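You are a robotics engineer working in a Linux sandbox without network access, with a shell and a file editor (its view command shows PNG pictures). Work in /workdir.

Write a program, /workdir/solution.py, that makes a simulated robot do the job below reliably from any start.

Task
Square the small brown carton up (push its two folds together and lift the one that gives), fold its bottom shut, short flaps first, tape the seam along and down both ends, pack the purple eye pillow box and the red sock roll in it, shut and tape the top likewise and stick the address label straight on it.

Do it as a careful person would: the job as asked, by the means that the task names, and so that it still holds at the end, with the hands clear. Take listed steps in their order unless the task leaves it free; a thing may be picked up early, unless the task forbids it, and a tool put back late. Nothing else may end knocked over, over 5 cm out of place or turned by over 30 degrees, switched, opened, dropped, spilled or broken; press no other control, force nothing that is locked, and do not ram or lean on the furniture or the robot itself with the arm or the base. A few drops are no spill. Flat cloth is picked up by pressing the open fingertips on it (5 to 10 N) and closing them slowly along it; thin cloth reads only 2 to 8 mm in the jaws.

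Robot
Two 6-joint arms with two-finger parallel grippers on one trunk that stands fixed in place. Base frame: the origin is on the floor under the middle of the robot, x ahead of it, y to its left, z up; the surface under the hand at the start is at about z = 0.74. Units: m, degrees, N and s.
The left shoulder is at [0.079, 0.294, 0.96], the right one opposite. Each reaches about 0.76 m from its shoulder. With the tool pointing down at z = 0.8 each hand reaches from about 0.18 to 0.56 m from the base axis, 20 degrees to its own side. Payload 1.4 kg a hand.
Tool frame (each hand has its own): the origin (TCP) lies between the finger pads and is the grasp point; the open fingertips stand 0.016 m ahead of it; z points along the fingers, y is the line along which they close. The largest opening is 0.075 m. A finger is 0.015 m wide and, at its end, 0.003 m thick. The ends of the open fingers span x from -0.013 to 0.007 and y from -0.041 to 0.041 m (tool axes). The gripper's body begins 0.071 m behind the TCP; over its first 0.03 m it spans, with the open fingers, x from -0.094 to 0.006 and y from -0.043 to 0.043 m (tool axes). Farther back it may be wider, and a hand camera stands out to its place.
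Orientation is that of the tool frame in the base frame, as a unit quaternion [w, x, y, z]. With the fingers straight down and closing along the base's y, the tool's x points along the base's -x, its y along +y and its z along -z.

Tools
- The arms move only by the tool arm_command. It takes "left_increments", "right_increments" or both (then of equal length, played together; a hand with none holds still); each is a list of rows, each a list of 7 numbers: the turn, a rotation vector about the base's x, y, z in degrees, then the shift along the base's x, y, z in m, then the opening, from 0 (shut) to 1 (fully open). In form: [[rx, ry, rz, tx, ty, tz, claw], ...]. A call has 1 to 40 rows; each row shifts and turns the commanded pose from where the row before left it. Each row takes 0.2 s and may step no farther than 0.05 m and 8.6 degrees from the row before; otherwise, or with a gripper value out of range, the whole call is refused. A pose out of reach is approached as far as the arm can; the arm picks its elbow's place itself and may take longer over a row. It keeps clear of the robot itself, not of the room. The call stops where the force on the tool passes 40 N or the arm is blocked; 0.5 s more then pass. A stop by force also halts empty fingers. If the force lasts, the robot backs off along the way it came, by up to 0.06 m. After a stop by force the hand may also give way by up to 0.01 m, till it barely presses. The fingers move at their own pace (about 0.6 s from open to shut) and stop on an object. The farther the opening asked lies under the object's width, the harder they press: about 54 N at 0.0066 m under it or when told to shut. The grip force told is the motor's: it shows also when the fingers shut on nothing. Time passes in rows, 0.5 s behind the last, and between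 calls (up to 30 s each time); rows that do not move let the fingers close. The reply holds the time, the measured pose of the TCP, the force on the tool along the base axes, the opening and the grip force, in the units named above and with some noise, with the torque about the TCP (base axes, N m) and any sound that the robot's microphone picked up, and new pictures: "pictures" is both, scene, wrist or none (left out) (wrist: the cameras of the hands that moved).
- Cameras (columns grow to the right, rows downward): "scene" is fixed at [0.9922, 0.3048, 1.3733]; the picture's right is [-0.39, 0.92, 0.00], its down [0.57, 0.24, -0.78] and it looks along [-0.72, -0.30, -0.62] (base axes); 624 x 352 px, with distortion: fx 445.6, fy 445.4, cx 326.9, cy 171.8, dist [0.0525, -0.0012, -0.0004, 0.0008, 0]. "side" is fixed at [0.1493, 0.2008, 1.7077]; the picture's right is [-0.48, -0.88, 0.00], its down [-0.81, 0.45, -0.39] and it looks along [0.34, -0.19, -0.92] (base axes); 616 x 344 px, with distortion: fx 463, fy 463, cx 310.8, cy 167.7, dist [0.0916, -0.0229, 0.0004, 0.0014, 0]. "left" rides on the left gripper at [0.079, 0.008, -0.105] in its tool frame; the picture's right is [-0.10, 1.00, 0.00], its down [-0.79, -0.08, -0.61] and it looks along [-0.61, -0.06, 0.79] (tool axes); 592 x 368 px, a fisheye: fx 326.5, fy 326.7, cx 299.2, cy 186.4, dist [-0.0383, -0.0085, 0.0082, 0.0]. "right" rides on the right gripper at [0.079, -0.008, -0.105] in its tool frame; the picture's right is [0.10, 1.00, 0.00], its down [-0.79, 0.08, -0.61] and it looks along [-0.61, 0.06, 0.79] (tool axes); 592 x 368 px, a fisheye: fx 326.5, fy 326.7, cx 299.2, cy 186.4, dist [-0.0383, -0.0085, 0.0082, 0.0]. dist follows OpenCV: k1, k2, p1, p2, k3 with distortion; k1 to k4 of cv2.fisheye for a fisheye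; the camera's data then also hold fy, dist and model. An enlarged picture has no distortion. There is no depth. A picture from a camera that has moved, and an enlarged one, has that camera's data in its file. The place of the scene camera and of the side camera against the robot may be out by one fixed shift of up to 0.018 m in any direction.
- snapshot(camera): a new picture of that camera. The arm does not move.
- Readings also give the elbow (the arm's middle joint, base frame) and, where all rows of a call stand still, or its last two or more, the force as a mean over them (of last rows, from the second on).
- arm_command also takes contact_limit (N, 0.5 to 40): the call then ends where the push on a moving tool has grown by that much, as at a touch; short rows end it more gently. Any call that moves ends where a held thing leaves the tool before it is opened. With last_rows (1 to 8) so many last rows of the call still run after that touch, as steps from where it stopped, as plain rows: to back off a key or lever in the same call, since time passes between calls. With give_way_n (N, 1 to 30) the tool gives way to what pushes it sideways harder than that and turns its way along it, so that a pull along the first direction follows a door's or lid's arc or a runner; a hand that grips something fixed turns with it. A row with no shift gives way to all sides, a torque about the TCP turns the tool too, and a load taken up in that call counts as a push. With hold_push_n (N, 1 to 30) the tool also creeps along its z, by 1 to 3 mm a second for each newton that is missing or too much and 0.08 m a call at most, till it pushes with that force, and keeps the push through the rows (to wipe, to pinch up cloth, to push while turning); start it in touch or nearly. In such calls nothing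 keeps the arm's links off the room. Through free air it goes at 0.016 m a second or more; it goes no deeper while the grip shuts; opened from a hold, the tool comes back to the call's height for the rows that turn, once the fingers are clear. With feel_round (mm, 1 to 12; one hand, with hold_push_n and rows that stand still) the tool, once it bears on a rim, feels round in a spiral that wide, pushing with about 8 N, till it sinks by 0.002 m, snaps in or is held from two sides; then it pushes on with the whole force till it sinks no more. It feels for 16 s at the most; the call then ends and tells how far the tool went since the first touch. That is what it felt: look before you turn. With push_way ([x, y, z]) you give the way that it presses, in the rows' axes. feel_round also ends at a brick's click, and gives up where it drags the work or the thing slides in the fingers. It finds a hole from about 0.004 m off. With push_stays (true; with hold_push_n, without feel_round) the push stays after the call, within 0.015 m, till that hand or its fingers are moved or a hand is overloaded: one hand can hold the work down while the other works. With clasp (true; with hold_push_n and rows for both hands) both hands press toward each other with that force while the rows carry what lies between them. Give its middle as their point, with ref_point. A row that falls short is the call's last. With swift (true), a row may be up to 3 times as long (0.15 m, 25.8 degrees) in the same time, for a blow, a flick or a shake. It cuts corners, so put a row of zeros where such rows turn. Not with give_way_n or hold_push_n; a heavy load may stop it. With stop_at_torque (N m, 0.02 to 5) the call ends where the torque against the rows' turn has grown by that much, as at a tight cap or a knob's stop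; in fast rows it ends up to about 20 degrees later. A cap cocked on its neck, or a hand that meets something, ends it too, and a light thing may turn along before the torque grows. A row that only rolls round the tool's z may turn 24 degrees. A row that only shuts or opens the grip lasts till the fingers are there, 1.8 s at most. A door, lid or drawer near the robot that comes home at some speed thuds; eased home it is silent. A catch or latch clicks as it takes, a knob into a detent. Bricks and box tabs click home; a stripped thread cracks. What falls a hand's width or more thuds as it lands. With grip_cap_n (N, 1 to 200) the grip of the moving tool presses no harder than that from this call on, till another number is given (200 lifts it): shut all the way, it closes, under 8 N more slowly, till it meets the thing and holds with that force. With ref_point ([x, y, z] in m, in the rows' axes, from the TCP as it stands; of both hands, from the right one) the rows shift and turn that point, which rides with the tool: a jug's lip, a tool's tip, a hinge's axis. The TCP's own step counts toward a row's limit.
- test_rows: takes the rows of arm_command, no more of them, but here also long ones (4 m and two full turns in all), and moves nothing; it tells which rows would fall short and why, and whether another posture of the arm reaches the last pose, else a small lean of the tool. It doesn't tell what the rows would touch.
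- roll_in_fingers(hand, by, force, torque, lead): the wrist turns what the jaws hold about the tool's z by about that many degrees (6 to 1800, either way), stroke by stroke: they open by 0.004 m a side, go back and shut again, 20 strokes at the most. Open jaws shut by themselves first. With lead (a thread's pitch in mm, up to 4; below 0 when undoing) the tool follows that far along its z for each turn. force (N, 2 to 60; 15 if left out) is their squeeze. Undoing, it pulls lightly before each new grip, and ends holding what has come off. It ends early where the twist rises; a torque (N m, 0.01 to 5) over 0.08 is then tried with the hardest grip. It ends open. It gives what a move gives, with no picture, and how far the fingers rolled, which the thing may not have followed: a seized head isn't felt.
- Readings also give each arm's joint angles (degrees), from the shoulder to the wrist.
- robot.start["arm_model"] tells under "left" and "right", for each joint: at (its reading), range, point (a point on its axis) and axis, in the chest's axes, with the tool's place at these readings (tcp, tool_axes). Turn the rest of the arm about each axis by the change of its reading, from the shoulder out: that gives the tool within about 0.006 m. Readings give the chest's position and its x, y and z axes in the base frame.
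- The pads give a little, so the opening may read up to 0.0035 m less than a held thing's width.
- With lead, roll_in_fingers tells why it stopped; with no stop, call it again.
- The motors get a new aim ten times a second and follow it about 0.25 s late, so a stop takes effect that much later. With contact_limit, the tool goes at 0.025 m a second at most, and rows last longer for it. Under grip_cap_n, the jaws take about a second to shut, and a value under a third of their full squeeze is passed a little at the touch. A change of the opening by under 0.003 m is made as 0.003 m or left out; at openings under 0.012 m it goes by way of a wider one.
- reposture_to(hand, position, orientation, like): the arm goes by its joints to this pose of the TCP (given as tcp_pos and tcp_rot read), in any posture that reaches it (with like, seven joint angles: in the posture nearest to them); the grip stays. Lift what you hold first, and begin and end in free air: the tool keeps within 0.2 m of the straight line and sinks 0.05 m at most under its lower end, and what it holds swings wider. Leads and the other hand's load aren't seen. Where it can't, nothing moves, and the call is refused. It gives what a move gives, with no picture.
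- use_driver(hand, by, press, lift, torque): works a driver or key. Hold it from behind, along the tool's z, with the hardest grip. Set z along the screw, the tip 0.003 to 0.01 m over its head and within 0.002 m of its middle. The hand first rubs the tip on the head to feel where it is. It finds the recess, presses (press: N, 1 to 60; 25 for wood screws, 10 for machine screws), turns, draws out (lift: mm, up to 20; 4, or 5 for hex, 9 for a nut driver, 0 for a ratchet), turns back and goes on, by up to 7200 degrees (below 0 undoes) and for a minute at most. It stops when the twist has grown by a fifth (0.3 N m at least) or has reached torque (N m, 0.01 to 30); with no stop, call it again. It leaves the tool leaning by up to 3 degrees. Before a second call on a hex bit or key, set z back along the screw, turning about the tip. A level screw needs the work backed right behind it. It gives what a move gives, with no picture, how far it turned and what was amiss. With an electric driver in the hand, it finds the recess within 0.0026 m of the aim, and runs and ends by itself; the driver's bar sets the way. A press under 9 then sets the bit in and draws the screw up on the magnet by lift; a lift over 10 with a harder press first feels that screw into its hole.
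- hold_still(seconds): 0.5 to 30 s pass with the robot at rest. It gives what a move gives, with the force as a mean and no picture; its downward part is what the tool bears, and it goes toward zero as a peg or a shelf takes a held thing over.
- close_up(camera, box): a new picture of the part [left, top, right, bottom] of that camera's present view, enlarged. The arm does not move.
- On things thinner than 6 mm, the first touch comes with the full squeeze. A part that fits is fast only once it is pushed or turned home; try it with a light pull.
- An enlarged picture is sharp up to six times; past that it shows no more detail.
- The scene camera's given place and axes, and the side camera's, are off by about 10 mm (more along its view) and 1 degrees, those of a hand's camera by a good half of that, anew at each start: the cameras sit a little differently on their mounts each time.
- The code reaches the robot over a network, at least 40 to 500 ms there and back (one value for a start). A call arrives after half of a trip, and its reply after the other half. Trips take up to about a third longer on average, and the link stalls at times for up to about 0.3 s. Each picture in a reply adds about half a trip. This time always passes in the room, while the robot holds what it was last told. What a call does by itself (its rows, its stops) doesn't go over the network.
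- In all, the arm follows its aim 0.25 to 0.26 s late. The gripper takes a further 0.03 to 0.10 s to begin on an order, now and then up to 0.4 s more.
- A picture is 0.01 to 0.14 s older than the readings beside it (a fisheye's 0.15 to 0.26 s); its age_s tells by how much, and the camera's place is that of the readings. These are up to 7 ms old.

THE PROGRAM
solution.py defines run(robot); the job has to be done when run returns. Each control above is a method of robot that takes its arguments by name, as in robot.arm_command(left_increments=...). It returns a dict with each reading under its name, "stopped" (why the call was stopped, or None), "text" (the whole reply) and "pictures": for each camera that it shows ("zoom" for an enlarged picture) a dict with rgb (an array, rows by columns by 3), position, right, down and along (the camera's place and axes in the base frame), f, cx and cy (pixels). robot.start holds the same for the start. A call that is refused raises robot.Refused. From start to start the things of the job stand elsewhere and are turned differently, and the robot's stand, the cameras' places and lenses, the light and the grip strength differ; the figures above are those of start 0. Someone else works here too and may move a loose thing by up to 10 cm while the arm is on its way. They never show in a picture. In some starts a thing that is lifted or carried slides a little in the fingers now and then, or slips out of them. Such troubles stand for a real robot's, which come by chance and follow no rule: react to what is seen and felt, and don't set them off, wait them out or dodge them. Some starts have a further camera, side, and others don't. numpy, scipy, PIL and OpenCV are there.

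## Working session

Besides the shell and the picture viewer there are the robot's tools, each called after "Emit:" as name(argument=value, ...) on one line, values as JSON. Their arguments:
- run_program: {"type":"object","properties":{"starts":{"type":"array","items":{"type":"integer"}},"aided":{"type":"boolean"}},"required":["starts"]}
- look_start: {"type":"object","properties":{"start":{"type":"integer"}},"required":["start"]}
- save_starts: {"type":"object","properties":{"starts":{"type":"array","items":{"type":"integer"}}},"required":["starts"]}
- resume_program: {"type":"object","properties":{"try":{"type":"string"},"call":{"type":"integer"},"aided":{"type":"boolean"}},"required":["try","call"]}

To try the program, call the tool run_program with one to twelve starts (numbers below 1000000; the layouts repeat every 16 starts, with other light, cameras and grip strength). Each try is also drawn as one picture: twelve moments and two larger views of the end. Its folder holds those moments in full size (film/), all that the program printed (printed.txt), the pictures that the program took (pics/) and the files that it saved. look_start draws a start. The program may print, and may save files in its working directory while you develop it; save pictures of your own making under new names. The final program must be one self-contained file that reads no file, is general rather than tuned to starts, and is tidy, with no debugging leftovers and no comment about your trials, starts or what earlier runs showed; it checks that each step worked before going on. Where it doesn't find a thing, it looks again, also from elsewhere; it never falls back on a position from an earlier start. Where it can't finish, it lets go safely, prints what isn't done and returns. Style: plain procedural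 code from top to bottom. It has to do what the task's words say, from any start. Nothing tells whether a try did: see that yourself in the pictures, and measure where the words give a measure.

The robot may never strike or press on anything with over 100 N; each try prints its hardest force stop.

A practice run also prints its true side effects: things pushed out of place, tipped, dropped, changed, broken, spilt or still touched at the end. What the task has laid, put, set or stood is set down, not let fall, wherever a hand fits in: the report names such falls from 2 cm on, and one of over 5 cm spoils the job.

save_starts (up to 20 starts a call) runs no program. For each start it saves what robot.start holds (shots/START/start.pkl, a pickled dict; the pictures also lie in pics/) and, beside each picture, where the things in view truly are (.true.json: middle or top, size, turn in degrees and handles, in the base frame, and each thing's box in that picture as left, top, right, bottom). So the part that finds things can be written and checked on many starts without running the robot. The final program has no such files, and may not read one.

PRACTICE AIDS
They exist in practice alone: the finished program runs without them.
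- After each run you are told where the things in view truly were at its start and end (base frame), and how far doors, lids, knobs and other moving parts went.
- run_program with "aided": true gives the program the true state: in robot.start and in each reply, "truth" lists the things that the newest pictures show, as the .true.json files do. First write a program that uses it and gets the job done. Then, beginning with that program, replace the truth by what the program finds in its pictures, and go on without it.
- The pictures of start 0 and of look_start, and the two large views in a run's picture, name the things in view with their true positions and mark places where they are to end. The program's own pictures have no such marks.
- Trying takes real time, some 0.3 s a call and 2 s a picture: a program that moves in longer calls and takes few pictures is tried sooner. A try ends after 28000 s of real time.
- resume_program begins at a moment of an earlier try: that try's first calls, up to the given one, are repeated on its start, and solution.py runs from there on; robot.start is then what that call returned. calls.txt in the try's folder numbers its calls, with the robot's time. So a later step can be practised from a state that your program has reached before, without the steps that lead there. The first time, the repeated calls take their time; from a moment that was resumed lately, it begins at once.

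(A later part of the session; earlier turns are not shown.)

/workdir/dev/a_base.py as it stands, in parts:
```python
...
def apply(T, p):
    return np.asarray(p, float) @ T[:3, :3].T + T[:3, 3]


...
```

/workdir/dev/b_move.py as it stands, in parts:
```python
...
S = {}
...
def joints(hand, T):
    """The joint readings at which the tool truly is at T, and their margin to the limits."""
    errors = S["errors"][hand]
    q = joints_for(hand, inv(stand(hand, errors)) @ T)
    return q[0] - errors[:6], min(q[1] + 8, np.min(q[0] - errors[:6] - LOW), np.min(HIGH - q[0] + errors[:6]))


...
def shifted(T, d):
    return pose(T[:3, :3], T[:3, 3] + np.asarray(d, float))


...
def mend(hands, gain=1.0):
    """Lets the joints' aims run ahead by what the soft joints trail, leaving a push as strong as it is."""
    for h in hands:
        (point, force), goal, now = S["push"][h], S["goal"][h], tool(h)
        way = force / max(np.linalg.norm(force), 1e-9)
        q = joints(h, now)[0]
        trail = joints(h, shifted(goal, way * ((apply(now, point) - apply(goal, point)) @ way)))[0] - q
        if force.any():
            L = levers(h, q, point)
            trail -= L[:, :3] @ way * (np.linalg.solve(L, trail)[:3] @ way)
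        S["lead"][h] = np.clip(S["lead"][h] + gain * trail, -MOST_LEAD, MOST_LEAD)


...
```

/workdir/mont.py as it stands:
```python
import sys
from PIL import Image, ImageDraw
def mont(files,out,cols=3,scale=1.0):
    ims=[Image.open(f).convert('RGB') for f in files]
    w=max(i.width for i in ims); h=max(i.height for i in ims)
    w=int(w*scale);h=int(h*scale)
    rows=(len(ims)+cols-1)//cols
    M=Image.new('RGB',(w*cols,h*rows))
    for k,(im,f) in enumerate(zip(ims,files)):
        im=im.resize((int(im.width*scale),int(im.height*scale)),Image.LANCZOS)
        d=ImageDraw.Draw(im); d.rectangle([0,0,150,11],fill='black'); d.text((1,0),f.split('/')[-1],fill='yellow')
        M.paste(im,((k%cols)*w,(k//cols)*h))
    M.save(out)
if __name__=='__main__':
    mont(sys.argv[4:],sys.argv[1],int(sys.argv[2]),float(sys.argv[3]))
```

```bash
cd /workdir && cat dev/f_carton.py dev/g_flaps.py
```

```text
# ---------------------------------------------------------------- handling the carton

CLASP = 0.0


def note_carton(T=None, skew=None, flaps=None):
    carton = S.setdefault("carton", {})
    carton.update({k: v for k, v in dict(T=T, skew=skew, flaps=flaps).items() if v is not None})
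    S["things"]["carton"] = carton_slabs(carton["T"], carton["skew"], carton["flaps"])


def tip(hand):
    return apply(tool(hand), TIP)


def ease(hand, poses, skip=("carton", "table", "arm")):
    """How comfortably an arm follows these poses: below 0 it cannot, 1 is ample."""
    found = [joints(hand, T) for T in poses]
    margin = min(m for _, m in found)
    jump = max([np.abs(a[0] - b[0]).max() for a, b in zip(found, found[1:])], default=0)
    if margin < 4 or jump > 70:
        return min(margin - 4, 70 - jump) / 20 - 1
    return min((margin - 4) / 20, (min(clearance(hand, q, skip) for q, _ in found) - 0.005) / 0.02, 1) + margin / 1000


def square_up():
    """Pushes the flat carton's folds together, lifts the one that gives, and bends the walls well past square."""
    T = S["carton"]["T"]
    across, ahead = T[:3, 0], T[:3, 2]
    fold = apply(T, (LENGTH / 2, 0, 0)) * (1, 1, 0) + TABLE * EZ - 0.005 * ahead

    def arc(angle, radius, rise=0.0):
        angle = math.radians(angle)
        return fold - across * (LENGTH + radius * math.cos(angle)) + EZ * (0.002 + radius * math.sin(angle) + rise)

    spots = {"left": fold + 0.012 * across + 0.012 * EZ, "right": fold - (LENGTH + WIDTH + 0.016) * across + 0.014 * EZ}
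    R = {}
    for hand, lean in (("left", -0.7), ("right", 1.0)):
        options = [aim(across * lean - EZ + ahead * forward, -ahead) for forward in (0, 0.15, 0.3, 0.45, 0.6, 0.8)]
        points = [spots[hand] - 0.03 * EZ] + [arc(a, 0.138) for a in (45, 90, 135) if hand == "right"]
        R[hand] = max(options, key=lambda R: min(18, min(joints(hand, at_tip(R, p))[1] for p in points)))
        travel(hand, at_tip(R[hand], spots[hand] + 0.08 * EZ), 0.0 if hand == "left" else 0.09)

    def go(left, right, **options):
        for hand, (push, rise) in (("left", left), ("right", right)):
            spots[hand] = spots[hand] - SIGN[hand] * push * across + rise * EZ
        move({hand: at_tip(R[hand], spots[hand]) for hand in SIGN}, **options)

    go((0, 0), (0, 0))
    settle({hand: at_tip(R[hand], spots[hand]) for hand in SIGN})
    go((0, -0.025), (0, -0.02), step=0.005)
    go((0.02, 0), (0.035, 0), step=0.005)
    go((0.01, 0), (0.01, 0.05), step=0.005)
    upright = dict(R)
    R = {hand: turn(ahead, -5 * SIGN[hand]) @ R[hand] for hand in SIGN}
    go((0.025, 0), (0.03, 0.012), step=0.005, wait=3)
    R = upright
    fold = fold + across * ((tip("left") - fold) @ across - 0.004)
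    left = at_tip(R["left"], fold - 0.011 * across - 0.013 * EZ)
    rising = [(30, 0.115, 0.03), (45, 0.13, 0.02), (60, 0.135, 0.01), (75, 0.135), (90, 0.135), (100, 0.135)]
    move({"left": left, "right": [at_tip(R["right"], arc(*a)) for a in rising]}, step=0.008)
    move({"left": [shifted(left, 0.02 * across + 0.04 * EZ), shifted(left, 0.08 * across + 0.17 * EZ)]})
    move({"right": [at_tip(R["right"], arc(a, 0.138)) for a in range(105, 136, 6)]}, step=0.01, wait=36)
    move({"right": [at_tip(R["right"], arc(a, 0.152, 0.008)) for a in range(125, 60, -10)]}, step=0.012)
    move({"right": shifted(S["goal"]["right"], -0.05 * across + 0.03 * EZ)})
    note_carton(shifted(T, across * ((fold - apply(T, (LENGTH / 2, 0, 0))) @ across)), 80)


def flap_grip(k, side, slant, roll):
    """The tool's pose, in the carton's frame, with the open flap k between the jaws."""
    z = turn(EY, slant) @ -EZ
    return carton_slabs(np.eye(4), 90, np.zeros(8))[4 + k][0] @ pose(aim(z, roll * np.cross(EY, z)), (side, 0, 0.008))


def heading(R):
    """How far the carton's length is turned from across the robot."""
    return math.degrees(math.atan2(-R[0, 0] * np.sign(R[1, 0]), abs(R[1, 0])))


def carton_corners(T):
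    return np.vstack([box_corners(slab) for slab in carton_slabs(T, 90, S["carton"]["flaps"])])


def tilted(T, degrees):
    """The resting carton tipped over its far edge, or, below 0, over its near one."""
    ahead = turn(EZ, heading(T)) @ EX
    edge = T[:3, 3] * (1, 1, 0) + TABLE * EZ + ahead * np.sign(degrees) * ((carton_corners(T) - T[:3, 3]) @ ahead * np.sign(degrees)).max()
    return pose(np.eye(3), edge) @ pose(turn(np.cross(EZ, ahead), degrees), (0, 0, 0)) @ pose(np.eye(3), -edge) @ T


def through_air(A, B, rise=0.035):
    """The carton's poses from A to B, lifted clear of the table in between."""
    n = max(2, math.ceil(gap(A, B)[1] / 15))
    way = []
    for t in np.linspace(0, 1, n + 1):
        level = between(turn_about(A, -heading(A)), turn_about(B, -heading(B)), t)
        T = turn_about(level, heading(A) + t * (heading(B) - heading(A)))
        way.append(shifted(resting(T[:3, :3], *T[:2, 3]), rise * EZ))
    return [A] + way + [B]


def turn_about(T, yaw):
    return pose(turn(EZ, yaw) @ T[:3, :3], T[:3, 3])


def plan_stand_up(ends):
    """The hand and its poses that best stand the lying carton up by its upper flap, at one of the ends."""
    A, things, claws = S["carton"]["T"], dict(S["things"]), dict(S["claw"])
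    k = 4 * int(A[0, 2] < 0) + 2 * int(A[2, 1] > 0)
    S["things"]["carton"] = [slab for n, slab in enumerate(things["carton"]) if n != 4 + k]
    S["claw"].update(left=1.0, right=1.0)
    square = turn(EY, 90) @ turn_about(A, -heading(A))[:3, :3].round()
    best = (-1, None, None, None, None, None)
    for pitch in (18, 26, 34):
        arc = [tilted(A, a) for a in np.linspace(0.01, pitch, 4)]
        ways = []
        for (yaw, x, y), worth in ends:
            B = resting(turn(EZ, yaw) @ square, x, y)
            way = through_air(arc[-1], B)
            if min(carton_room(T) for T in arc[2:] + way + [B]) > 0.01:
                ways.append((way, B, worth))
        for hand, slant, roll, side in itertools.product(SIGN, range(-60, 61, 15), (1, -1), (-0.035, 0, 0.035)):
            K = flap_grip(k, side, slant, roll)
            held, rim = arc[-1] @ K, apply(K, (0, 0, -0.03 / math.cos(math.radians(slant))))
            up = held[:3, 1] * np.sign(held[2, 1])
            hook = [shifted(held, apply(T, rim) - apply(arc[-1], rim) + up * rise) for T, rise in zip(arc, (0.015, 0.03, 0.03, 0.03))]
            hook = [backed(hook[0], 0.075)] + hook
            start = ease(hand, hook[:2], ("arm",)) - pitch / 300
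            for way, B, worth in ways:
                if start + worth > best[0] and joints(hand, B @ K)[1] > 6:
                    poses = [T @ K for T in way]
                    rating = min(start, ease(hand, hook[2:] + poses + [backed(B @ K, 0.06)], ("carton", "arm"))) + worth
                    best = max(best, (rating, hand, hook, poses, B, (slant, roll, side, pitch)), key=lambda b: b[0])
    S["things"], S["claw"] = things, claws
    return best


def stand_up(ends):
    rating, hand, hook, poses, B, how = plan_stand_up(ends)
    print("stand up", rating, hand, how, heading(B), B[:3, 3])
    travel(OTHER[hand], rest_pose(OTHER[hand]))
    travel(hand, hook[0], 1.0, exact=True)
    move({hand: hook[1]}, step=0.01)
    tell("in"); say("", hand)
    move({hand: hook[2:]}, step=0.01)
    tell("hooked"); say("", hand)
    move({hand: poses[0]}, {hand: 0.0}, step=0.01, wait=2)
    tell("pinched"); say("", hand)
    for T in poses[1:]:
        move({hand: T}, step=0.012)
        tell("way"); say("", hand)
    move({}, {hand: 0.6}, wait=2)
    move({hand: backed(poses[-1], 0.07)})
    note_carton(B, 90)


def wall_grips(outward, up):
    """Tool poses, in the carton's frame, that set the shut fingers on a short wall, and how safely each holds."""
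    grips = []
    for spin in range(0, 360, 10):
        along = turn(outward, spin) @ EZ
        for lean in (14, 23, 32):
            c, s = math.cos(math.radians(lean)), math.sin(math.radians(lean))
            R = aim(along * s - outward * c, -outward * s - along * c)
            grips.append((at_tip(R, outward * (LENGTH / 2 + BOARD) + up, vec(0.005, 0, 0.015)), 1 - lean / 200))
    return grips


def carton_room(T):
    """How far the carton, at this pose, keeps from the other things."""
    points = np.vstack([box_corners(slab) for slab in carton_slabs(T, 90, S["carton"]["flaps"])])
    return room(np.c_[points, np.zeros(len(points))], [s for name, thing in S["things"].items() if name != "carton" for s in thing])


def plan_carry(way):
    """The best grips on the two short walls for leading the carton through these poses, and their ease."""
    plan, worst, claws = {}, min(carton_room(T) for T in way[1:]) / 0.02, dict(S["claw"])
    S["claw"].update(left=CLASP, right=CLASP)
    for hand in SIGN:
        outward = EX * SIGN[hand] * np.sign(way[0][1, 0])
        options = [(30, K, worth) for K, worth in wall_grips(outward, np.clip((way[0][2, :3] + way[-1][2, :3]).round(), -1, 1) * (0, 0.022, 0.016))]
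        for T in (way[0], way[-2], way[1], way[-1]):
            options = [(min(m, joints(hand, T @ shifted(K, -0.015 * outward))[1]), K, worth) for m, K, worth in options]
            options = [o for o in options if o[0] > 5]
        best = (-1, None)
        for margin, K, worth in sorted(options, key=lambda o: -(min(o[0], 24) - 4) * o[2]):
            if (min(margin, 24) - 4) / 20 * worth > best[0]:
                clear = shifted(K, 0.03 * outward)
                poses = [way[0] @ clear, way[-1] @ clear]
                rating = min(ease(hand, [T], ("carton", "arm")) for T in poses)
                if worth * rating > best[0]:
                    rating = min(rating, ease(hand, [T @ K for T in way], ("carton", "arm")))
                    best = max(best, (worth * rating, K), key=lambda o: o[0])
        plan[hand], worst = (best[1], outward), min(worst, best[0])
    S["claw"].update(claws)
    return worst, way, plan


def resting(R, x, y):
    """The carton's pose on the table at x, y, turned so."""
    corners = np.vstack([box_corners(slab) for slab in carton_slabs(pose(R, (0, 0, 0)), 90, S["carton"]["flaps"])])
    return pose(R, (x, y, TABLE - corners[:, 2].min()))


def squared_to(R, yaw):
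    """R set flat on its nearest side, with the carton's length turned by yaw from across the robot."""
    now = math.degrees(math.atan2(-R[0, 0] * np.sign(R[1, 0]), abs(R[1, 0])))
    return turn(EZ, yaw) @ (turn(EZ, -now) @ R).round()


def carrying_way(A, B):
    n = max(1, math.ceil(gap(A, B)[1] / 15))
    turning = [between(A, B, k / n) for k in range(n + 1)]
    top = max(resting(T[:3, :3], 0, 0)[2, 3] for T in turning) + 0.022
    return [A] + [shifted(T, EZ * (top - T[2, 3])) for T in turning] + [B]


def carry(way, plan, squeeze=0.016):
    """Clasps the carton between both hands, leads it through the poses and sets it down at the last."""
    def grips(T, out):
        return {hand: T @ shifted(K, out * outward) for hand, (K, outward) in plan.items()}

    for hand, T in grips(way[0], 0.03).items():
        reach(hand, T, CLASP)
    move(grips(way[0], 0.012), step=0.012)
    settle(grips(way[0], 0.012))
    move(grips(way[0], -squeeze), step=0.006, wait=2)
    rel2("clasp")
    held = [grips(T, -squeeze) for T in way[1:-1] + [shifted(way[-1], 0.015 * EZ)]]
    move({hand: [g[hand] for g in held] for hand in SIGN}, step=0.014)
    rel2("carried")
    move(grips(shifted(way[-1], -0.006 * EZ), -squeeze), step=0.005, wait=1)
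    rel2("down")
    move(grips(way[-1], 0.008), step=0.008)
    move(grips(way[-1], 0.03))
    note_carton(way[-1], 90)


def spots_on_mat(xs, ys):
    return [(S["mat"][0] + x, S["mat"][1] + y) for x in xs for y in ys]


def shift_carton(yaw, x, y):
    T = S["carton"]["T"]
    rating, way, plan = plan_carry(carrying_way(T, resting(squared_to(T[:3, :3], yaw), x, y)))
    print("shift", yaw, x, y, rating)
    if rating < 0:
        raise Trouble("the carton cannot be taken where it stands")
    carry(way, plan)


def tip_over():
    """Turns the carton by a quarter, so that the side that faces the robot comes to the top."""
    def plan_from(A):
        R = turn(EY, 90) @ squared_to(A[:3, :3], 0)
        ends = [resting(R, max(S["mat"][0] - 0.05, A[0, 3] - back), A[1, 3]) for back in (0.02, 0.06)]
        return max((plan_carry(carrying_way(A, B)) for B in ends), key=lambda p: p[0])

    rating, way, plan = plan_from(S["carton"]["T"])
    print("here", rating)
    if rating < 0.2:
        R = squared_to(S["carton"]["T"][:3, :3], 0)
        places = [(plan_from(resting(R, *p))[0] - abs(p[1] - S["mat"][1]), p) for p in spots_on_mat((-0.02, 0.02), (-0.06, -0.03, 0, 0.03, 0.06))]
        print(np.array([(r, *p) for r, p in places]).round(2).tolist())
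        if max(places)[0] > rating + 0.1:
            shift_carton(0, *max(places)[1])
            see_carton()
            rating, way, plan = plan_from(S["carton"]["T"])
    print("tip", rating)
    if rating < 0:
        raise Trouble("there is no room to turn the carton over")
    carry(way, plan)
    see_carton()


# ---------------------------------------------------------------- folding flaps

def upper_end():
    return int(S["carton"]["T"][2, 2] > 0)


def crease(k):
    """The frame of an upper flap's crease: x along it, y into the carton, z up."""
    F = carton_slabs(S["carton"]["T"], S["carton"]["skew"], np.zeros(8))[4 + k][0]
    inward = F[:3, 1] * np.sign((S["carton"]["T"][:3, 3] - F[:3, 3]) @ F[:3, 1])
    return pose(np.column_stack([np.cross(inward, F[:3, 2]), inward, F[:3, 2]]), apply(F, (0, 0, -FLAP / 2)))


def on_flap(angle, out, along, over):
    """A point over a flap's outer face, in its crease's frame."""
    return turn(EX, -angle) @ vec(along, -BOARD / 2 - over, out)


def flap_pair(short):
    """The upper short or long flaps, by the hand that each is nearer to."""
    pair = sorted((4 * upper_end() + int(short) + n for n in (0, 2)), key=lambda k: crease(k)[1, 3])
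    return dict(right=pair[0], left=pair[1])


def scene_with(pair, angle):
    flaps = np.array(S["carton"]["flaps"], float)
    flaps[list(pair.values())] = angle
    return carton_slabs(S["carton"]["T"], S["carton"]["skew"], flaps)


def shell_room(T, claw, slabs):
    """How far the hand, but for its fingers' ends, keeps from the slabs."""
    shell = hand_balls(0.075 * claw)
    shell = shell[shell[:, 2] < -0.015]
    return room(np.c_[apply(T, shell[:, :3]), shell[:, 3]], slabs)


def best_pair(options, stages):
    """Of each hand's (rating, way), the two ways that are best together and keep the arms apart at these stages."""
    found = {hand: sorted(o, key=lambda f: -f[0])[:40] for hand, o in options.items()}
    balls = {hand: [[arm_balls(hand, joints(hand, way(s)[0])[0]) for s in stages] for _, way in found[hand]] for hand in SIGN}
    best = (-0.3, None)
    for (i, (a, left)), (j, (b, right)) in itertools.product(enumerate(found["left"]), enumerate(found["right"])):
        if min(a, b) + 0.1 * (a + b) > best[0]:
            apart = min((np.linalg.norm(p[:, None, :3] - q[None, :, :3], axis=2) - p[:, None, 3] - q[None, :, 3]).min()
                        for p, q in zip(balls["left"][i], balls["right"][j]))
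            best = max(best, (min(a, b, apart / 0.025) + 0.1 * (a + b), dict(left=left, right=right)), key=lambda o: o[0])
    print("pair", round(best[0], 2), [len(o) for o in options.values()], best[1] and [w.__defaults__ for w in best[1].values()])
    if best[1] is None:
        raise Trouble("the hands cannot reach the flaps")
    return best[1]


def short_ways(hand, k, last):
    """Ways for the open hand to fold a short flap with one finger and then squeeze it towards its wall."""
    C, ways, angles = crease(k), [], (0, 45, 90, max(last, 120))
    others = [slab for n, slab in enumerate(S["things"]["carton"]) if n in (0, 2) or n >= 4 and n % 2 == 0]
    for roll, along, lean, first in itertools.product((1, -1), np.arange(-0.045, 0.046, 0.015), range(-30, 31, 10), (-15, 0, 20, 40)):
        def way(angle, over=0.0, how=(roll, along, lean, first)):
            roll, along, lean, first = how
            p = on_flap(angle, 0.05, along, over + 0.002)
            width = min(0.075, p[1] + 0.003 + over + max(0, 130 - angle) * 0.0008)
            R = turn(EX, first * np.clip(1 - angle / 110, 0, 1)) @ turn(EY, lean) @ aim(-EZ, roll * EX)
            return C @ at_tip(R, p, (0, -roll * (width / 2 + 0.0015), 0.014)), width / 0.075
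        if min(joints(hand, way(a)[0])[1] for a in angles[::3]) > 5:
            free = min(shell_room(*way(a), others) for a in angles[2:])
            if free > -0.004:
                rating = min(ease(hand, [way(a)[0] for a in angles], ("carton", "arm")), (free + 0.005) / 0.01)
                ways.append((rating - abs(first) / 300 - abs(lean) / 300, way))
    return ways


def long_ways(hand, k, pair):
    """Ways for the shut fingers to fold a long flap."""
    C, ways, angles = crease(k), [], (0, 30, 60, 90)
    scenes = [scene_with(pair, a) for a in angles]
    for roll, lean, first in itertools.product(range(0, 360, 30), range(-30, 31, 15), (25, 40, 55)):
        def way(angle, over=0.0, how=(roll, lean, first)):
            roll, lean, first = how
            R = turn(EX, first - angle / 90 * min(first - 20, 20)) @ turn(EY, lean) @ turn(EZ, roll) @ aim(-EZ, EX)
            return C @ at_tip(R, on_flap(angle, 0.048, 0, over + 0.004)), 0.0
        if min(joints(hand, way(a)[0])[1] for a in angles[::3]) > 8:
            free = min(shell_room(*way(a), scene) for a, scene in zip(angles, scenes))
            if free > 0.002:
                ways.append((min(ease(hand, [way(a)[0] for a in angles], ("carton", "arm")), free / 0.012) - abs(lean) / 200, way))
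    return ways


def follow(ways, stages, gain=0.9, **options):
    """Leads the hands through stages of their ways, with the aims running ahead by what the soft joints trail."""
    for stage in stages:
        aims = {h: way(*np.atleast_1d(stage)) for h, way in ways.items()}
        mend(ways, gain)
        move({h: a[0] for h, a in aims.items()}, {h: a[1] for h, a in aims.items()}, step=0.008, **options)
        c_=true_carton(); print(stage,c_['T'][:3,3].round(3),round(c_['skew']),c_['flaps'].round(0),[(S['lead'][h].round(0).astype(int).tolist(),((tool(h)[:3,3]-aims[h][0][:3,3])*1000).round(0).astype(int).tolist()) for h in ways])
        if S.get('film'): zoom(S['film'],'scene',c_['T'][:3,3]+(0,0,0.08),0.14); S['film']+=1


def come_to(ways, *stage):
    for hand, way in ways.items():
        travel(hand, *way(*stage))
    settle({hand: way(*stage)[0] for hand, way in ways.items()})


def fold_short(last):
    pair = flap_pair(True)
    S["claw"].update(left=1.0, right=1.0)
    ways = best_pair({h: short_ways(h, k, last) for h, k in pair.items()}, (45, 90, 120))
    come_to(ways, 0, 0.022)
    follow(ways, np.linspace(0, last, round(last / 9)))
    follow(ways, [last], wait=15)
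    relax(ways)
    for angle in (min(last, 130), 105, 80):
        move({h: way(angle, 0.004)[0] for h, way in ways.items()}, {h: way(angle, 0.004)[1] for h, way in ways.items()})
    move({h: way(60, 0.02)[0] for h, way in ways.items()})
    return ways


def fold_long():
    pair = flap_pair(False)
    S["claw"].update(left=0.0, right=0.0)
    ways = best_pair({h: long_ways(h, k, pair) for h, k in pair.items()}, (45, 90))
    come_to(ways, 0, 0.02)
    follow(ways, list(range(0, 91, 9)) + [90])
    return ways
```

```bash
cd /workdir && cat dev/dbg.py dev/x18.py dev/x22.py dev/x24.py dev/x26.py dev/x27.py; cat b.sh v.sh l.sh dev/off.py
```

```text
# ---- development helpers
import pickle, time
from PIL import Image
np.set_printoptions(precision=4, suppress=True, linewidth=200)
def shot(name, cam, box=None):
    r = S['robot'].snapshot(camera=cam) if box is None else S['robot'].close_up(camera=cam, box=[int(b) for b in box])
    p = dict(list(r['pictures'].values())[0])
    Image.fromarray(p['rgb']).save(f'z_{name}.png')
    S['truth'] = r.get('truth')
    pickle.dump(dict(pic=p, reply={k: v for k, v in S['reply'].items() if k != 'pictures'}, truth=r.get('truth')), open(f'z_{name}.pkl', 'wb'))
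    return p
def cam0(cam):
    if 'cams' not in S: S['cams'] = {}
    if cam not in S['cams']:
        S['cams'][cam] = S['robot'].start.get('pictures', {}).get(cam) or S['robot'].snapshot(camera=cam)['pictures'][cam]
    return S['cams'][cam]
def zoom(name, cam, centre, half):
    p = cam0(cam); T = camera_pose(p)
    c = project(p, T, np.array(centre, float)); h = half * p['f'] / np.linalg.norm(np.array(centre) - T[:3, 3])
    H, W = p['rgb'].shape[:2]
    return shot(name, cam, [max(0, c[0] - h), max(0, c[1] - h), min(W, c[0] + h), min(H, c[1] + h)])
def truth(name):
    for t in S.get('truth') or []:
        if t['name'].endswith(name): return t
def angles():
    out = []
    for t in S.get('truth') or []:
        n = t['name'].replace('small brown carton', 'C')
        if 'now' in t: out.append(''.join(w[0] for w in n.split()[1:]) + '=%.0f' % t['now'])
        elif n == 'C': out.insert(0, 'C %s yaw %s tilt %s' % (t['centre'], t['yaw'], t['tilt']))
    return ' '.join(out[:1] + sorted(out[1:]))
def say(tag, *hands):
    r = S['reply']
    for h in hands:
        M, G = tool(h), S['goal'][h]
        print(tag, h[0], 't', r['time'], 'p', M[:3, 3], 'err', ((M[:3, 3] - G[:3, 3]) * 1000).round(1), round(gap(M, G)[1], 1), 'F', r[h + '_wrist_force'], 'w', r[h + '_grip_width'], 'm %.0f' % joints(h, M)[1], (r['stopped'] or '')[:90])
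def log(*a):
    with open('log.txt', 'a') as f: f.write(' '.join(str(x) for x in a) + '\n')
print = log if not globals().get('OFFLINE') else print

def true_place():
    S['truth'] = S['robot'].start['truth']
    b = truth('back wall'); c = truth('back top flap')['centre']; a = truth('left wall')['centre']
    d = np.array(a) - b['centre']; yaw = math.degrees(math.atan2(d[1], d[0])) - 90
    m = np.array(b['centre']) + unit(d * (1, 1, 0)) * 0.075
    return vec(m[0], m[1], yaw)
def save_state(name='state'):
    pickle.dump({k: v for k, v in S.items() if k not in ('robot', 'views', 'cams')} | {'reply': {k: v for k, v in S['reply'].items() if k != 'pictures'}}, open(name + '.pkl', 'wb'))
    print('STATE', name, 'time', S['reply']['time'])
def load_state(robot, path):
    S.clear(); S.update(pickle.load(open('/workdir/runs/' + path + '.pkl', 'rb'))); S['robot'] = Spy(robot)
    if 'left_tcp_pos' in robot.start: S['reply'] = robot.start
    S.setdefault('push', {h: (TIP, np.zeros(3)) for h in SIGN}); S.setdefault('weight', {h: (TIP, np.zeros(3)) for h in SIGN})
    if 'drag' not in S:
        S['drag'] = {}; S['lead'] = {}; S['told'] = {}; take_stock(SIGN)
def draw_fit(v, slabs, C=None, inner=True, name=None):
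    C = v['C'] if C is None else C
    im = v['pic']['rgb'].copy(); hid = v['hidden'] > 0; im[hid] = im[hid] // 4 * 3 + np.uint8([0, 0, 50])
    e = find_edges(v, C, slabs, 3, inner)
    if e:
        for f, n, o, w in zip(e['found'], e['normal'], e['offset'], e['weight']):
            u = f - n * o; cv2.circle(im, (int(round(u[0])), int(round(u[1]))), 1, (0, 255, 0) if w > 0 and abs(o) < 1.8 else (255, 0, 0), -1)
    if name: Image.fromarray(im).save(f'z_{name}.png')
    return im
def keep_view(name, hand):
    v = look(hand); Image.fromarray(v['pic']['rgb']).save(f'z_{name}.png')
    pickle.dump(dict(pic=dict(v['pic']), C=v['C'], T=v['T'], q=v['q'], hand=hand), open(f'z_{name}.pkl', 'wb')); return v
def keep_zoom(name, hand, centre, half, aspect=0.65):
    p = cam0(hand); C = tool(hand) @ mount(hand, S['errors'][hand]); c = project(p, C, np.array(centre, float)); h = half * p['f'] / np.linalg.norm(centre - C[:3, 3])
    box = [int(x) for x in (max(0, c[0] - h), max(0, c[1] - h * aspect), min(591, c[0] + h), min(367, c[1] + h * aspect))]
    z = dict(list(S['robot'].close_up(camera=hand, box=box)['pictures'].values())[0]); Image.fromarray(z['rgb']).save(f'z_{name}.png')
    N = tool(hand) ; told = read_pose(S['reply'], hand) @ mount(hand, np.zeros(18))
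    pickle.dump(dict(pic=z, C=C @ inv(told) @ camera_pose(z), T=N, hand=hand), open(f'z_{name}.pkl', 'wb'))
ROLLER_=vec(0.141,-0.0495,0)
NAMES=['front','left','back','right']
def true_carton(tr=None, quiet=True):
    """(T, skew, flaps) from the truth of the scene and side cameras."""
    if tr is None:
        tr = []
        for cam in ('scene', 'side'):
            try: tr += S['robot'].snapshot(camera=cam).get('truth') or []
            except Exception: pass
        S['truth'] = list({t['name']: t for t in tr}.values())
    d = {t['name'].replace('small brown carton ', ''): t for t in tr}
    old = S.get('carton') or dict(T=np.eye(4), skew=90, flaps=np.zeros(8))
    skew = d['left wall']['now'] if 'left wall' in d else 180 - d['back wall']['now'] if 'back wall' in d else old['skew']
    flaps = np.array(old['flaps'], float); A, B = [], []
    names = [f'{n} {e} flap' for e in ('bottom', 'top') for n in NAMES]
    for k, n in enumerate(names):
        if n in d: flaps[k] = d[n]['now']
    sl = carton_slabs(np.eye(4), skew, flaps)
    for k, n in enumerate(names):
        if n in d:
            T, h = sl[4 + k]; A += [apply(T, (0, 0, -h[2])), T[:3, 3]]; B += [d[n]['pivot'], d[n]['centre']]
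    for k, n in ((0, 'small brown carton'), (1, 'left wall'), (2, 'back wall'), (3, 'right wall')):
        if n in d: A.append(sl[k][0][:3, 3]); B.append(d[n]['centre'])
    A, B = np.array(A), np.array(B); u, _, v = np.linalg.svd((B - B.mean(0)).T @ (A - A.mean(0)))
    R = u @ np.diag([1, 1, np.linalg.det(u @ v)]) @ v; T = pose(R, B.mean(0) - R @ A.mean(0))
    if not quiet: print('fit', np.abs(apply(T, A) - B).max().round(4), len(A))
    return dict(T=T, skew=skew, flaps=flaps)
def tell(tag):
    c = true_carton(); T = c['T']
    print(tag, 't', S['reply']['time'], 'at', T[:3, 3].round(3), 'x', T[:3, 0].round(2), 'z', T[:3, 2].round(2), 'skew', round(c['skew'], 1), c['flaps'].round(0)); return c
def true_things():
    for t in S['truth']:
        for key, name in (('tape gun', 'gun'), ('sock roll', 'sock'), ('pillow box', 'box'), ('feeder', 'feeder')):
            if t['name'].endswith(key):
                S['things'][name] = [(pose(turn(EZ, t['yaw']), t['centre']), np.array(t['size']) / 2)]
        if t['name'].endswith('address label') and t['centre'][2] < 0.82:
            S['things']['label'] = [(pose(turn(EZ, t['yaw']), t['centre']), vec(0.038, 0.057, 0.002))]
        if t['name'].endswith('leaflet'):
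            S['things']['leaflet'] = [(pose(turn(EZ, t['yaw'] + 90) @ turn(EY, 20), vec(*t['centre']) + (-0.035, 0, 0)), vec(0.012, 0.21, 0.145))]
class Spy:
    def __init__(s, robot): s.r = robot; s.start = robot.start; s.Refused = getattr(robot, 'Refused', None); s.n = 0
    def __getattr__(s, k):
        f = getattr(s.r, k)
        def g(**a):
            out = f(**a); s.n += 1
            odd = [l for l in out['text'].split('\n') if l.strip() and not l.startswith(('time:', 'left_', 'right_', 'chest ', 'left joints', 'right joints', 'stops so far'))]
            if odd and k not in ('snapshot', 'close_up'): print('  !', s.n, out.get('time'), ' | '.join(odd)[:300])
            return out
        return g
def rel(tag):
    c=tell(tag); T=c['T']
    for h in SIGN:
        M=inv(T)@tool(h); w=S['reply'][h+'_grip_width']/2
        print('    ',h[0],(apply(M,[(0.007,-w,0.015),(0.007,w,0.015)])*1000).round(0).astype(int).tolist(),'err',((tool(h)[:3,3]-S['goal'][h][:3,3])*1000).round(0),round(gap(tool(h),S['goal'][h])[1],1),'F',S['reply'][h+'_wrist_force'])
def see_carton():
    note_carton(**tell('see')); true_things()
def rel2(tag):
    c=true_carton(); T=c['T']; s=f"{tag} z {T[2,3]:.3f} pitch {math.degrees(math.asin(-T[2,2])):.0f} yaw {math.degrees(math.asin(-T[0,0])):.0f} roll {math.degrees(math.asin(T[2,0])):.0f} sk {c['skew']:.0f}"
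    for h in SIGN:
        M=inv(T)@tool(h); w=S['reply'][h+'_grip_width']/2
        s+=f" {h[0]} {(apply(M,[(0.007,-w,0.015),(0.007,w,0.015)])*1000).round(0).astype(int).ravel()} ln{math.degrees(math.acos(abs(M[0,2]))):.0f} e{((tool(h)[:3,3]-S['goal'][h][:3,3])*1000).round(0).astype(int)} F{np.round(S['reply'][h+'_wrist_force']).astype(int)}"
    print(s); return T
def dev_leaflet(): S['things']['leaflet']=[(pose(turn(EY,20),(S['mat'][0]+0.245,S['mat'][1],0.87)),vec(0.012,0.3,0.145))]; S['things'].pop('clutter',None)
def run(robot):
    begin(Spy(robot)); calibrate(); print('mat',S['mat'],S['carton']['T'][:3,3]); S['things'].pop('clutter')
    S['things']['leaflet']=[(pose(turn(EY,20),(S['mat'][0]+0.24,S['mat'][1],0.87)),vec(0.012,0.3,0.145))]
    see_carton(); save_state('calibrated')
    square_up(); see_carton(); save_state('squared')
    tip_over(); save_state()
def run(robot):
    load_state(robot,'019_start0/state'); cam0('scene'); S['mat']=(0.44,-0.062); dev_leaflet(); see_carton()
    t=time.time(); stand_up([((45,0.43,-0.03),0),((20,0.43,-0.03),-0.2),((0,0.43,-0.03),-0.3)]); print(time.time()-t); see_carton(); save_state(); zoom(0,'scene',S['carton']['T'][:3,3],0.3)
def press_pose(along, lean, depth):
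    T=S['carton']['T']; f=T[:3,0]*np.sign(T[1,0]); top=T[:3,3]+EZ*(HEIGHT/2+BOARD)
    R=aim(-EZ*math.cos(math.radians(lean))-f*math.sin(math.radians(lean)), f)
    return at_tip(R, top+f*along-EZ*depth)
def run(robot):
    load_state(robot,'037_start0/state'); cam0('scene'); see_carton(); c=S['carton']['T'][:3,3]+(0,0,0.07)
    fold_short(154); see_carton(); save_state('short'); S['film']=1
    ways=fold_long(); S['film']=0; save_state('long')
    relax(ways); move({h:w(70,0.005)[0] for h,w in ways.items()}); move({h:w(40,0.02)[0] for h,w in ways.items()}); see_carton(); zoom(20,'scene',c,0.2)
    save_state('half')
    if min(S['carton']['flaps'][[0,2]])<40: return
    travel('right',rest_pose('right'))
    P=lambda d,w: (press_pose(0.05,20,d),w)
    travel('left',*P(-0.075,1.0),exact=True); say('over','left')
    follow({'left':P},((-0.04,1.0),(-0.03,0.9),(-0.02,0.8),(-0.01,0.7),(-0.005,0.65),(0.0,0.6),(0.003,0.6),(0.003,0.6))); say('pressed','left')
    zoom(21,'scene',c,0.2); see_carton(); save_state('pressed')
ROLLER=vec(0.141,-0.0495,0)
def gun_at(p,f,g):
    f=unit(f); u=-EZ*math.cos(math.radians(g))-f*math.sin(math.radians(g)); w=np.cross(EZ,f); R=np.column_stack([u,np.cross(w,u),w])
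    return pose(R,np.array(p)-R@ROLLER)
def gunpose():
    t=truth('tape gun'); return pose(turn(EZ,t['yaw']),t['centre'])
def run(robot):
    load_state(robot,'046_start0/pressed'); cam0('scene'); cam0('side'); S['things'].pop('gun')
    G=pose(turn(EZ,5),(0.459,-0.448,0.769))
    b=math.radians(20); H=pose(aim((math.sin(b),0,-math.cos(b)),-EX),vec(-0.055,-0.0165,-0.007))
    T=G@H; travel('right',backed(T,0.09),0.8,exact=True)
    move({'right':T},step=0.015); settle({'right':T})
    move({},{'right':0},wait=4)
    G=pose(turn(EZ,60),(0.48,-0.46,0.769)); P=G@H
    move({'right':[shifted(T,(0,0,0.07)),shifted(P,(0,0,0.07)),shifted(P,(0,0,0.01))]},step=0.015); say('park','right')
    move({},{'right':0.8},wait=3); move({'right':backed(P,0.1)})
    zoom(0,'side',G[:3,3],0.2); print(truth('tape gun')); G=gunpose()
    b=math.radians(15); H=pose(aim((math.sin(b),0,-math.cos(b)),EX),vec(-0.045,-0.0165,-0.007))
    T=G@H; print(joints('right',T)); travel('right',backed(T,0.09),0.8,exact=True)
    move({'right':T},step=0.015); settle({'right':T}); say('at','right')
    move({},{'right':0},wait=4); H=inv(G)@tool('right')
    move({'right':shifted(T,(0,0,0.15))},step=0.015); say('up','right')
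    S['load']['right']=np.array([np.r_[apply(inv(H),c),r] for c,r in (((0.035,0.009,0),0.062),((0.141,-0.05,0),0.03),((-0.14,-0.016,0),0.025))])
    T=S['carton']['T']; f=T[:3,0]*np.sign(T[1,0]); top=T[:3,3]+EZ*(HEIGHT/2+BOARD/2)
    for g in (-60,-40,-20,0): print(g,joints('right',gun_at(top-f*0.16-EZ*0.04,f,g)@H))
    A=gun_at(top-f*0.16-EZ*0.04,f,-20)@H
    travel('right',A,exact=True); say('vert','right')
    S['H']=H; zoom(1,'scene',top-f*0.12+(0,0,0.05),0.2); print(truth('tape gun'), (tool('right')@inv(H))[:3,3]); zoom(2,'scene',top-f*0.15-EZ*0.04,0.06); save_state()
ROLLER=vec(0.141,-0.0495,0)
def gun_at(p,f,g):
    f=unit(f); u=-EZ*math.cos(math.radians(g))-f*math.sin(math.radians(g)); w=np.cross(EZ,f); R=np.column_stack([u,np.cross(w,u),w])
    return pose(R,np.array(p)-R@ROLLER)
def run(robot):
    load_state(robot,'047_start0/state'); cam0('scene'); cam0('side'); H=S['H']; R='right'; pr=apply(inv(H),ROLLER)
    T=S['carton']['T']; f=T[:3,0]*np.sign(T[1,0]); top=T[:3,3]+EZ*(HEIGHT/2+BOARD/2); w=np.cross(EZ,f); n=[0]; A=np.c_[f,w,EZ]
    S['weight'][R]=(apply(inv(H),(0.025,0,-0.005)),4.5*EZ); relax([R])
    def go(s,z,g,F=(0,0,0),pic=False,step=0.006,gain=0.8):
        mend([R],gain); push(R,A@F,pr)
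        move({R:gun_at(top+f*s+EZ*z,f,g)@H},step=step)
        G=tool(R)@inv(H); r=apply(G,ROLLER)-top; c=true_carton(); t=truth('tape gun')
        print(S['robot'].n,(round(s,3),round(z,3),g),'roller',(r@A*1000).round(0),'g',round(math.degrees(math.atan2(-G[:3,0]@f,-G[2,0]))),'F',(np.array(S['reply']['right_wrist_force'])@A).round(0),'C',((c['T'][:3,3]-T[:3,3])@A*1000).round(0),c['flaps'][[0,2]].round(0),'slip',t and ((t['centre']-G[:3,3])@A*1000).round(0),S['lead'][R].round(1))
        if pic: zoom(n[0],'scene',top+f*(s*0.6)+EZ*0.01,0.12); n[0]+=1
    push('left',-8*EZ); move({'left':S['goal']['left']}); say('left','left')
    for k in range(3): go(-0.145,-0.045,-50,step=0.02,gain=1 if k else 0)
    go(-0.128,-0.045,-50); go(-0.128,-0.045,-50,(4,0,0),gain=0); go(-0.128,-0.045,-50,(7,0,0),1)
    for z in (-0.033,-0.021,-0.01): go(-0.128,z,-50,(7,0,0))
    go(-0.128,-0.003,-45,(2,0,0),1); go(-0.122,0.014,-30); go(-0.1,0.016,-10,pic=1); go(-0.1,0.011,-10); go(-0.1,0.011,-10,(0,0,-4),gain=0); go(-0.1,0.011,-10,(0,0,-8),1)
    for s in (-0.088,-0.076,-0.064,-0.052): go(s,0.011,-10,(0,0,-8))
    zoom(n[0],'scene',top+f*(-0.06),0.12); zoom(20,'side',top+f*(-0.06),0.15); save_state()
#!/bin/bash
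# b.sh xNN : build solution.py from parts + experiment
cd /workdir/dev; cat [a-h]_*.py dbg.py $1.py > ../solution.py; python3 -m py_compile ../solution.py
#!/bin/bash
# v.sh [cols] [scale] [glob] [dir]: montage of z_*.png of the newest run, print its log
cd /workdir; d=${4:-$(ls -dt runs/* | head -1)}; echo $d $(date +%H:%M); cat $d/log.txt | cut -c1-230 | tail -${N:-70}; tail -1 $d/calls.txt
python3 mont.py /tmp/a.png ${1:-3} ${2:-1} $(ls -tr $d/z_${3:-*}.png | sort -V)
#!/bin/bash
# l.sh n [lines]: logs of the newest n runs
cd /workdir; for d in $(ls -dt runs/* | head -$1 | sort); do echo "== $d $(tail -1 $d/calls.txt)"; cut -c1-${W:-200} $d/log.txt | grep -E "${G:-.}" | tail -${2:-20}; done
import glob,pickle,sys,os,json
OFFLINE=True
for _f in sorted(glob.glob('/workdir/dev/[a-h]_*.py'))+['/workdir/dev/dbg.py']: exec(compile(open(_f).read(),_f,'exec'))
def load(f): return pickle.load(open(f,'rb'))
def sheet(ims,cols,out='/tmp/a.png',scale=1):
    ims=[cv2.resize(i,None,fx=scale,fy=scale) if scale!=1 else i for i in ims]
    h=max(i.shape[0] for i in ims); w=max(i.shape[1] for i in ims)
    M=np.zeros((h*((len(ims)+cols-1)//cols),w*cols,3),np.uint8)
    for k,i in enumerate(ims):
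        if i.ndim==2: i=np.dstack([i]*3)
        M[(k//cols)*h:(k//cols)*h+i.shape[0],(k%cols)*w:(k%cols)*w+i.shape[1]]=i
    cv2.imwrite(out,M[...,::-1])
```

```bash
cd /workdir && python3 mont.py /tmp/a.png 2 1 start0/pics/000_scene.png start0/pics/000_side.png && cat runs/051*/log.txt | cut -c1-220 | tail -30; ls runs | tail -8
```

```text
left l t 326.6 p [0.3813 0.0018 0.9295] err [ 0.6 -1.  -0.4] 0.3 F [0.7, -0.9, 18.1] w 0.0445 m 34 
6 (-0.145, -0.045, -50) roller [-148.   -2.  -41.] g -50 F [-1.  1. -4.] C [ 0.  0. -0.] [90. 90.] slip [-1. -1. -1.] [0. 0. 0. 0. 0. 0.]
9 (-0.145, -0.045, -50) roller [-146.   -2.  -44.] g -50 F [ 3.  2. -3.] C [ 0.  0. -0.] [90. 90.] slip [-2.  1. -1.] [ 0.2  0.7 -0.9  1.5 -0.5 -1. ]
12 (-0.145, -0.045, -50) roller [-146.   -0.  -45.] g -50 F [ 5.  3. -4.] C [ 0.  0. -0.] [90. 90.] slip [-2.  1. -0.] [ 0.3  1.2 -1.6  2.9 -0.8 -1.8]
15 (-0.128, -0.045, -50) roller [-129.    1.  -52.] g -51 F [-8. -4. -5.] C [ 0.  0. -0.] [90. 90.] slip [-1.  1. -2.] [ 0.3  1.2 -1.7  3.3 -0.8 -1.8]
18 (-0.128, -0.045, -50) roller [-126.    2.  -52.] g -51 F [-11.  -4.  -5.] C [ 0.  0. -0.] [90. 90.] slip [-4.  0. -2.] [ 0.3  1.2 -1.7  3.3 -0.8 -1.8]
21 (-0.128, -0.045, -50) roller [-204.  -21.  -60.] g -39 F [ 6.  4. -8.] C [ 0.  0. -0.] [90. 90.] slip [-2. -1. -0.] [ -4.8  -1.1  -3.2 -11.7  14.  -10. ]
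  ! 23 340.6 heard: rip
25 (-0.128, -0.033, -50) roller [-34.  45.  -2.] g -79 F [-10.   3.  -3.] C [91. 11. -0.] [90. 90.] slip [43.  9. 12.] [  6.   6.   6.  14. -14.  10.]
28 (-0.128, -0.021, -50) roller [-226.  -26.   17.] g -32 F [ 5.  3. -6.] C [91. 11. -0.] [90. 90.] slip [-2.  4.  0.] [ -6.   -6.   -5.2 -14.   14.  -10. ]
31 (-0.128, -0.01, -50) roller [ 9. 76. 79.] g -94 F [ 0.  0. -4.] C [91. 11. -0.] [90. 90.] slip [-6.  4.  1.] [  6.   6.   6.  14. -14.  10.]
34 (-0.128, -0.003, -45) roller [-213.  -33.   71.] g -40 F [-1. -0. -4.] C [91. 11. -0.] [90. 90.] slip [-2.  5. -1.] [ -6.   -6.   -1.3 -14.   14.   10. ]
38 (-0.122, 0.014, -30) roller [24. 61. 19.] g -60 F [ 1.  0. -4.] C [91. 11. -0.] [90. 90.] slip [-6.  4.  2.] [  6.   6.   6.  14. -14.  10.]
41 (-0.1, 0.016, -10) roller [-57.  15.   2.] g -17 F [-3. -4. -3.] C [91. 11. -0.] [90. 90.] slip [-4.  6.  3.] [ 1.4  1.6  0.6  6.4 -4.2  2.1]
45 (-0.1, 0.011, -10) roller [-84.   8.   3.] g -13 F [-0. -0. -4.] C [91. 11. -0.] [90. 90.] slip [0. 4. 3.] [ 0.7  0.4 -0.3  4.4 -0.7  0. ]
48 (-0.1, 0.011, -10) roller [-82.  24. -14.] g -13 F [ 3.  3. -5.] C [91. 11. -0.] [90. 90.] slip [-0.  5.  4.] [ 0.7  0.4 -0.3  4.4 -0.7  0. ]
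51 (-0.1, 0.011, -10) roller [-78. -24.  69.] g -11 F [-0. -2. -5.] C [90. 11. -0.] [90. 90.] slip [-1.  5.  2.] [  0.4  -5.9  -2.8 -14.   -7.7   9.1]
55 (-0.088, 0.011, -10) roller [ -60.  136. -123.] g -17 F [-0.  1. -2.] C [90. 11. -0.] [90. 90.] slip [-3.  5.  7.] [  0.5   6.    6.   14.    3.9 -10. ]
58 (-0.076, 0.011, -10) roller [-6.  9. 25.] g -17 F [-4. -6. -1.] C [90. 11. -0.] [90. 90.] slip [-3.  5.  3.] [  0.9  -6.    5.1 -14.  -14.   10. ]
  ! 59 373.6 heard: rip
61 (-0.064, 0.011, -10) roller [-32.  23. -15.] g -17 F [ 0.  1. 20.] C [91. 11. -0.] [90. 91.] slip [ 6.  5. 19.] [  0.3   6.    6.   14.    5.8 -10. ]
64 (-0.052, 0.011, -10) roller [-31.   6.  -7.] g -13 F [-1. -0.  8.] C [90. 10. -0.] [90. 91.] slip [ 5. 10. 10.] [ 0.3  1.3  4.3 -2.   2.8 -5.1]
STATE state time 375.7
044_start6
045_start0
046_start0
047_start0
048_start0
049_start0
050_start0
051_start0
```

View /tmp/a.png

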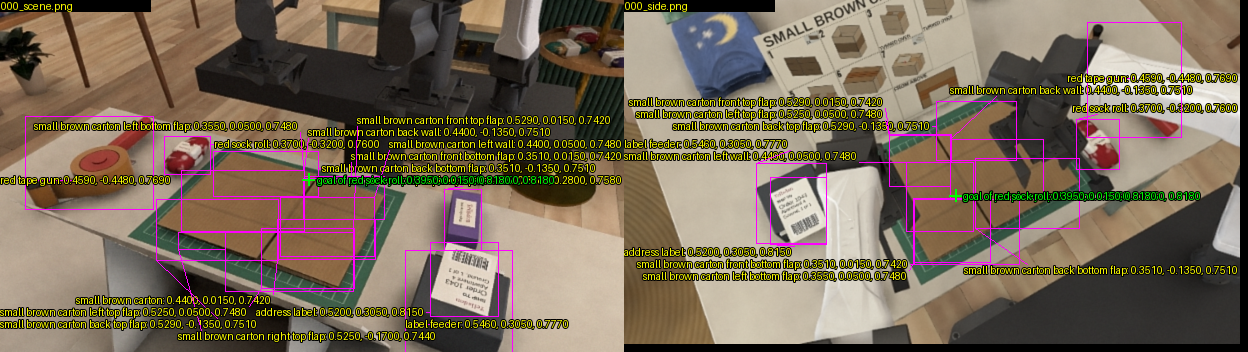

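```bash
cd /workdir && python3 - <<'E'
s=open('dev/b_move.py').read()
old=s[s.index("        q = joints(h, now)[0]\n        trail"):s.index('        S["lead"][h] = np.clip(S["lead"][h] + gain')]
s=s.replace(old,"        trail = joints(h, shifted(goal, way * ((apply(now, point) - apply(goal, point)) @ way)))[0] - joints(h, now)[0]\n")
open('dev/b_move.py','w').write(s)
E
./b.sh x27
```

```text
(no output)
```

Emit:
resume_program(try="047_start0", call=280, aided=true)

```text
start 0: the program ran to its end; ended at 365 s after 66 calls; force stops 0; side effects: mail carton back bottom is still touched; mail carton front bottom is still touched; mail gun is still touched; picture: runs/052_start0/film.png
truly, at the start (base frame, m): small brown carton middle [0.44, 0.015, 0.742], turned -90.0 degrees; purple eye pillow box middle [0.338, 0.28, 0.758], turned -84.0 degrees; small brown carton inside top [0.395, 0.015, 0.818], turned -90.0 degrees; red sock roll middle [0.37, -0.32, 0.76], turned -86.0 degrees; address label middle [0.52, 0.305, 0.815], turned -90.0 degrees; small brown carton back bottom flap middle [0.351, -0.135, 0.751], turned to 0.0 degrees (shut 90.0, open 0.0); small brown carton back wall middle [0.44, -0.135, 0.751], turned to 178.0 degrees (shut 90.0, open 0.0); small brown carton front bottom flap middle [0.351, 0.015, 0.742], turned to 0.0 degrees (shut 90.0, open 0.0); small brown carton left bottom flap middle [0.355, 0.05, 0.748], turned to 0.0 degrees (shut 90.0, open 0.0); small brown carton left wall middle [0.44, 0.05, 0.748], turned to 2.0 degrees (shut 90.0, open 0.0); label feeder middle [0.546, 0.305, 0.777], turned -90.0 degrees; small brown carton back top flap middle [0.529, -0.135, 0.751], turned to 0.0 degrees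 (shut 90.0, open 0.0); small brown carton right top flap middle [0.525, -0.17, 0.744], turned to -0.0 degrees (shut 90.0, open 0.0); small brown carton left top flap middle [0.525, 0.05, 0.748], turned to 0.0 degrees (shut 90.0, open 0.0); small brown carton front top flap middle [0.529, 0.015, 0.742], turned to 0.0 degrees (shut 90.0, open 0.0); red tape gun middle [0.459, -0.448, 0.769], turned 5.0 degrees
truly, at the end (base frame, m): small brown carton middle [0.367, -0.087, 0.866], turned -45.0 degrees; purple eye pillow box middle [0.338, 0.28, 0.758], turned -84.0 degrees; small brown carton inside top [0.422, -0.033, 0.911], turned -45.0 degrees; red sock roll middle [0.37, -0.32, 0.76], turned -86.0 degrees; address label middle [0.52, 0.305, 0.815], turned -90.0 degrees; small brown carton left bottom flap middle [0.371, 0.016, 0.913], turned to 90.2 degrees (shut 90.0, open 0.0); small brown carton front bottom flap middle [0.394, -0.06, 0.917], turned to 90.3 degrees (shut 90.0, open 0.0); small brown carton back bottom flap middle [0.453, -0.009, 0.917], turned to 90.3 degrees (shut 90.0, open 0.0); red tape gun middle [0.51, -0.123, 1.06], turned 136.0 degrees; small brown carton left wall middle [0.345, 0.044, 0.866], turned to 87.6 degrees (shut 90.0, open 0.0); small brown carton back wall middle [0.48, 0.018, 0.866], turned to 92.4 degrees (shut 90.0, open 0.0); small brown carton right bottom flap middle [0.477, -0.086, 0.913], turned to 90.1 degrees (shut 90.0, open 0.0); small brown carton left top flap middle [0.345, 0.044, 0.782], turned to 1.3 degrees (shut 90.0, open 0.0); small brown carton right wall middle [0.503, -0.114, 0.866], turned to 87.6 degrees (shut 90.0, open 0.0); small brown carton back top flap middle [0.479, 0.017, 0.778],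 turned to 1.5 degrees (shut 90.0, open 0.0); small brown carton right top flap middle [0.503, -0.114, 0.782], turned to -0.0 degrees (shut 90.0, open 0.0)
truly, parts that move: small brown carton back bottom flap turns from 90 (shut) to 0 (open) degrees: 0 at the start, 0 to 90.3 on the way, 90.3 at the end; small brown carton back wall turns from 90 (shut) to 0 (open) degrees: 178 at the start, 92.4 to 178 on the way, 92.4 at the end; small brown carton front bottom flap turns from 90 (shut) to 0 (open) degrees: 0 at the start, 0 to 90.3 on the way, 90.3 at the end; small brown carton left bottom flap turns from 90 (shut) to 0 (open) degrees: 0 at the start, 0 to 90.2 on the way, 90.2 at the end; small brown carton left wall turns from 90 (shut) to 0 (open) degrees: 2 at the start, 2 to 87.6 on the way, 87.6 at the end; small brown carton back top flap turns from 90 (shut) to 0 (open) degrees: 0 at the start, 0 to 1.6 on the way, 1.5 at the end; small brown carton right top flap turns from 90 (shut) to 0 (open) degrees: -0 at the start, -0 to -0 on the way, -0 at the end; small brown carton left top flap turns from 90 (shut) to 0 (open) degrees: 0 at the start, 0 to 1.3 on the way, 1.3 at the end
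```

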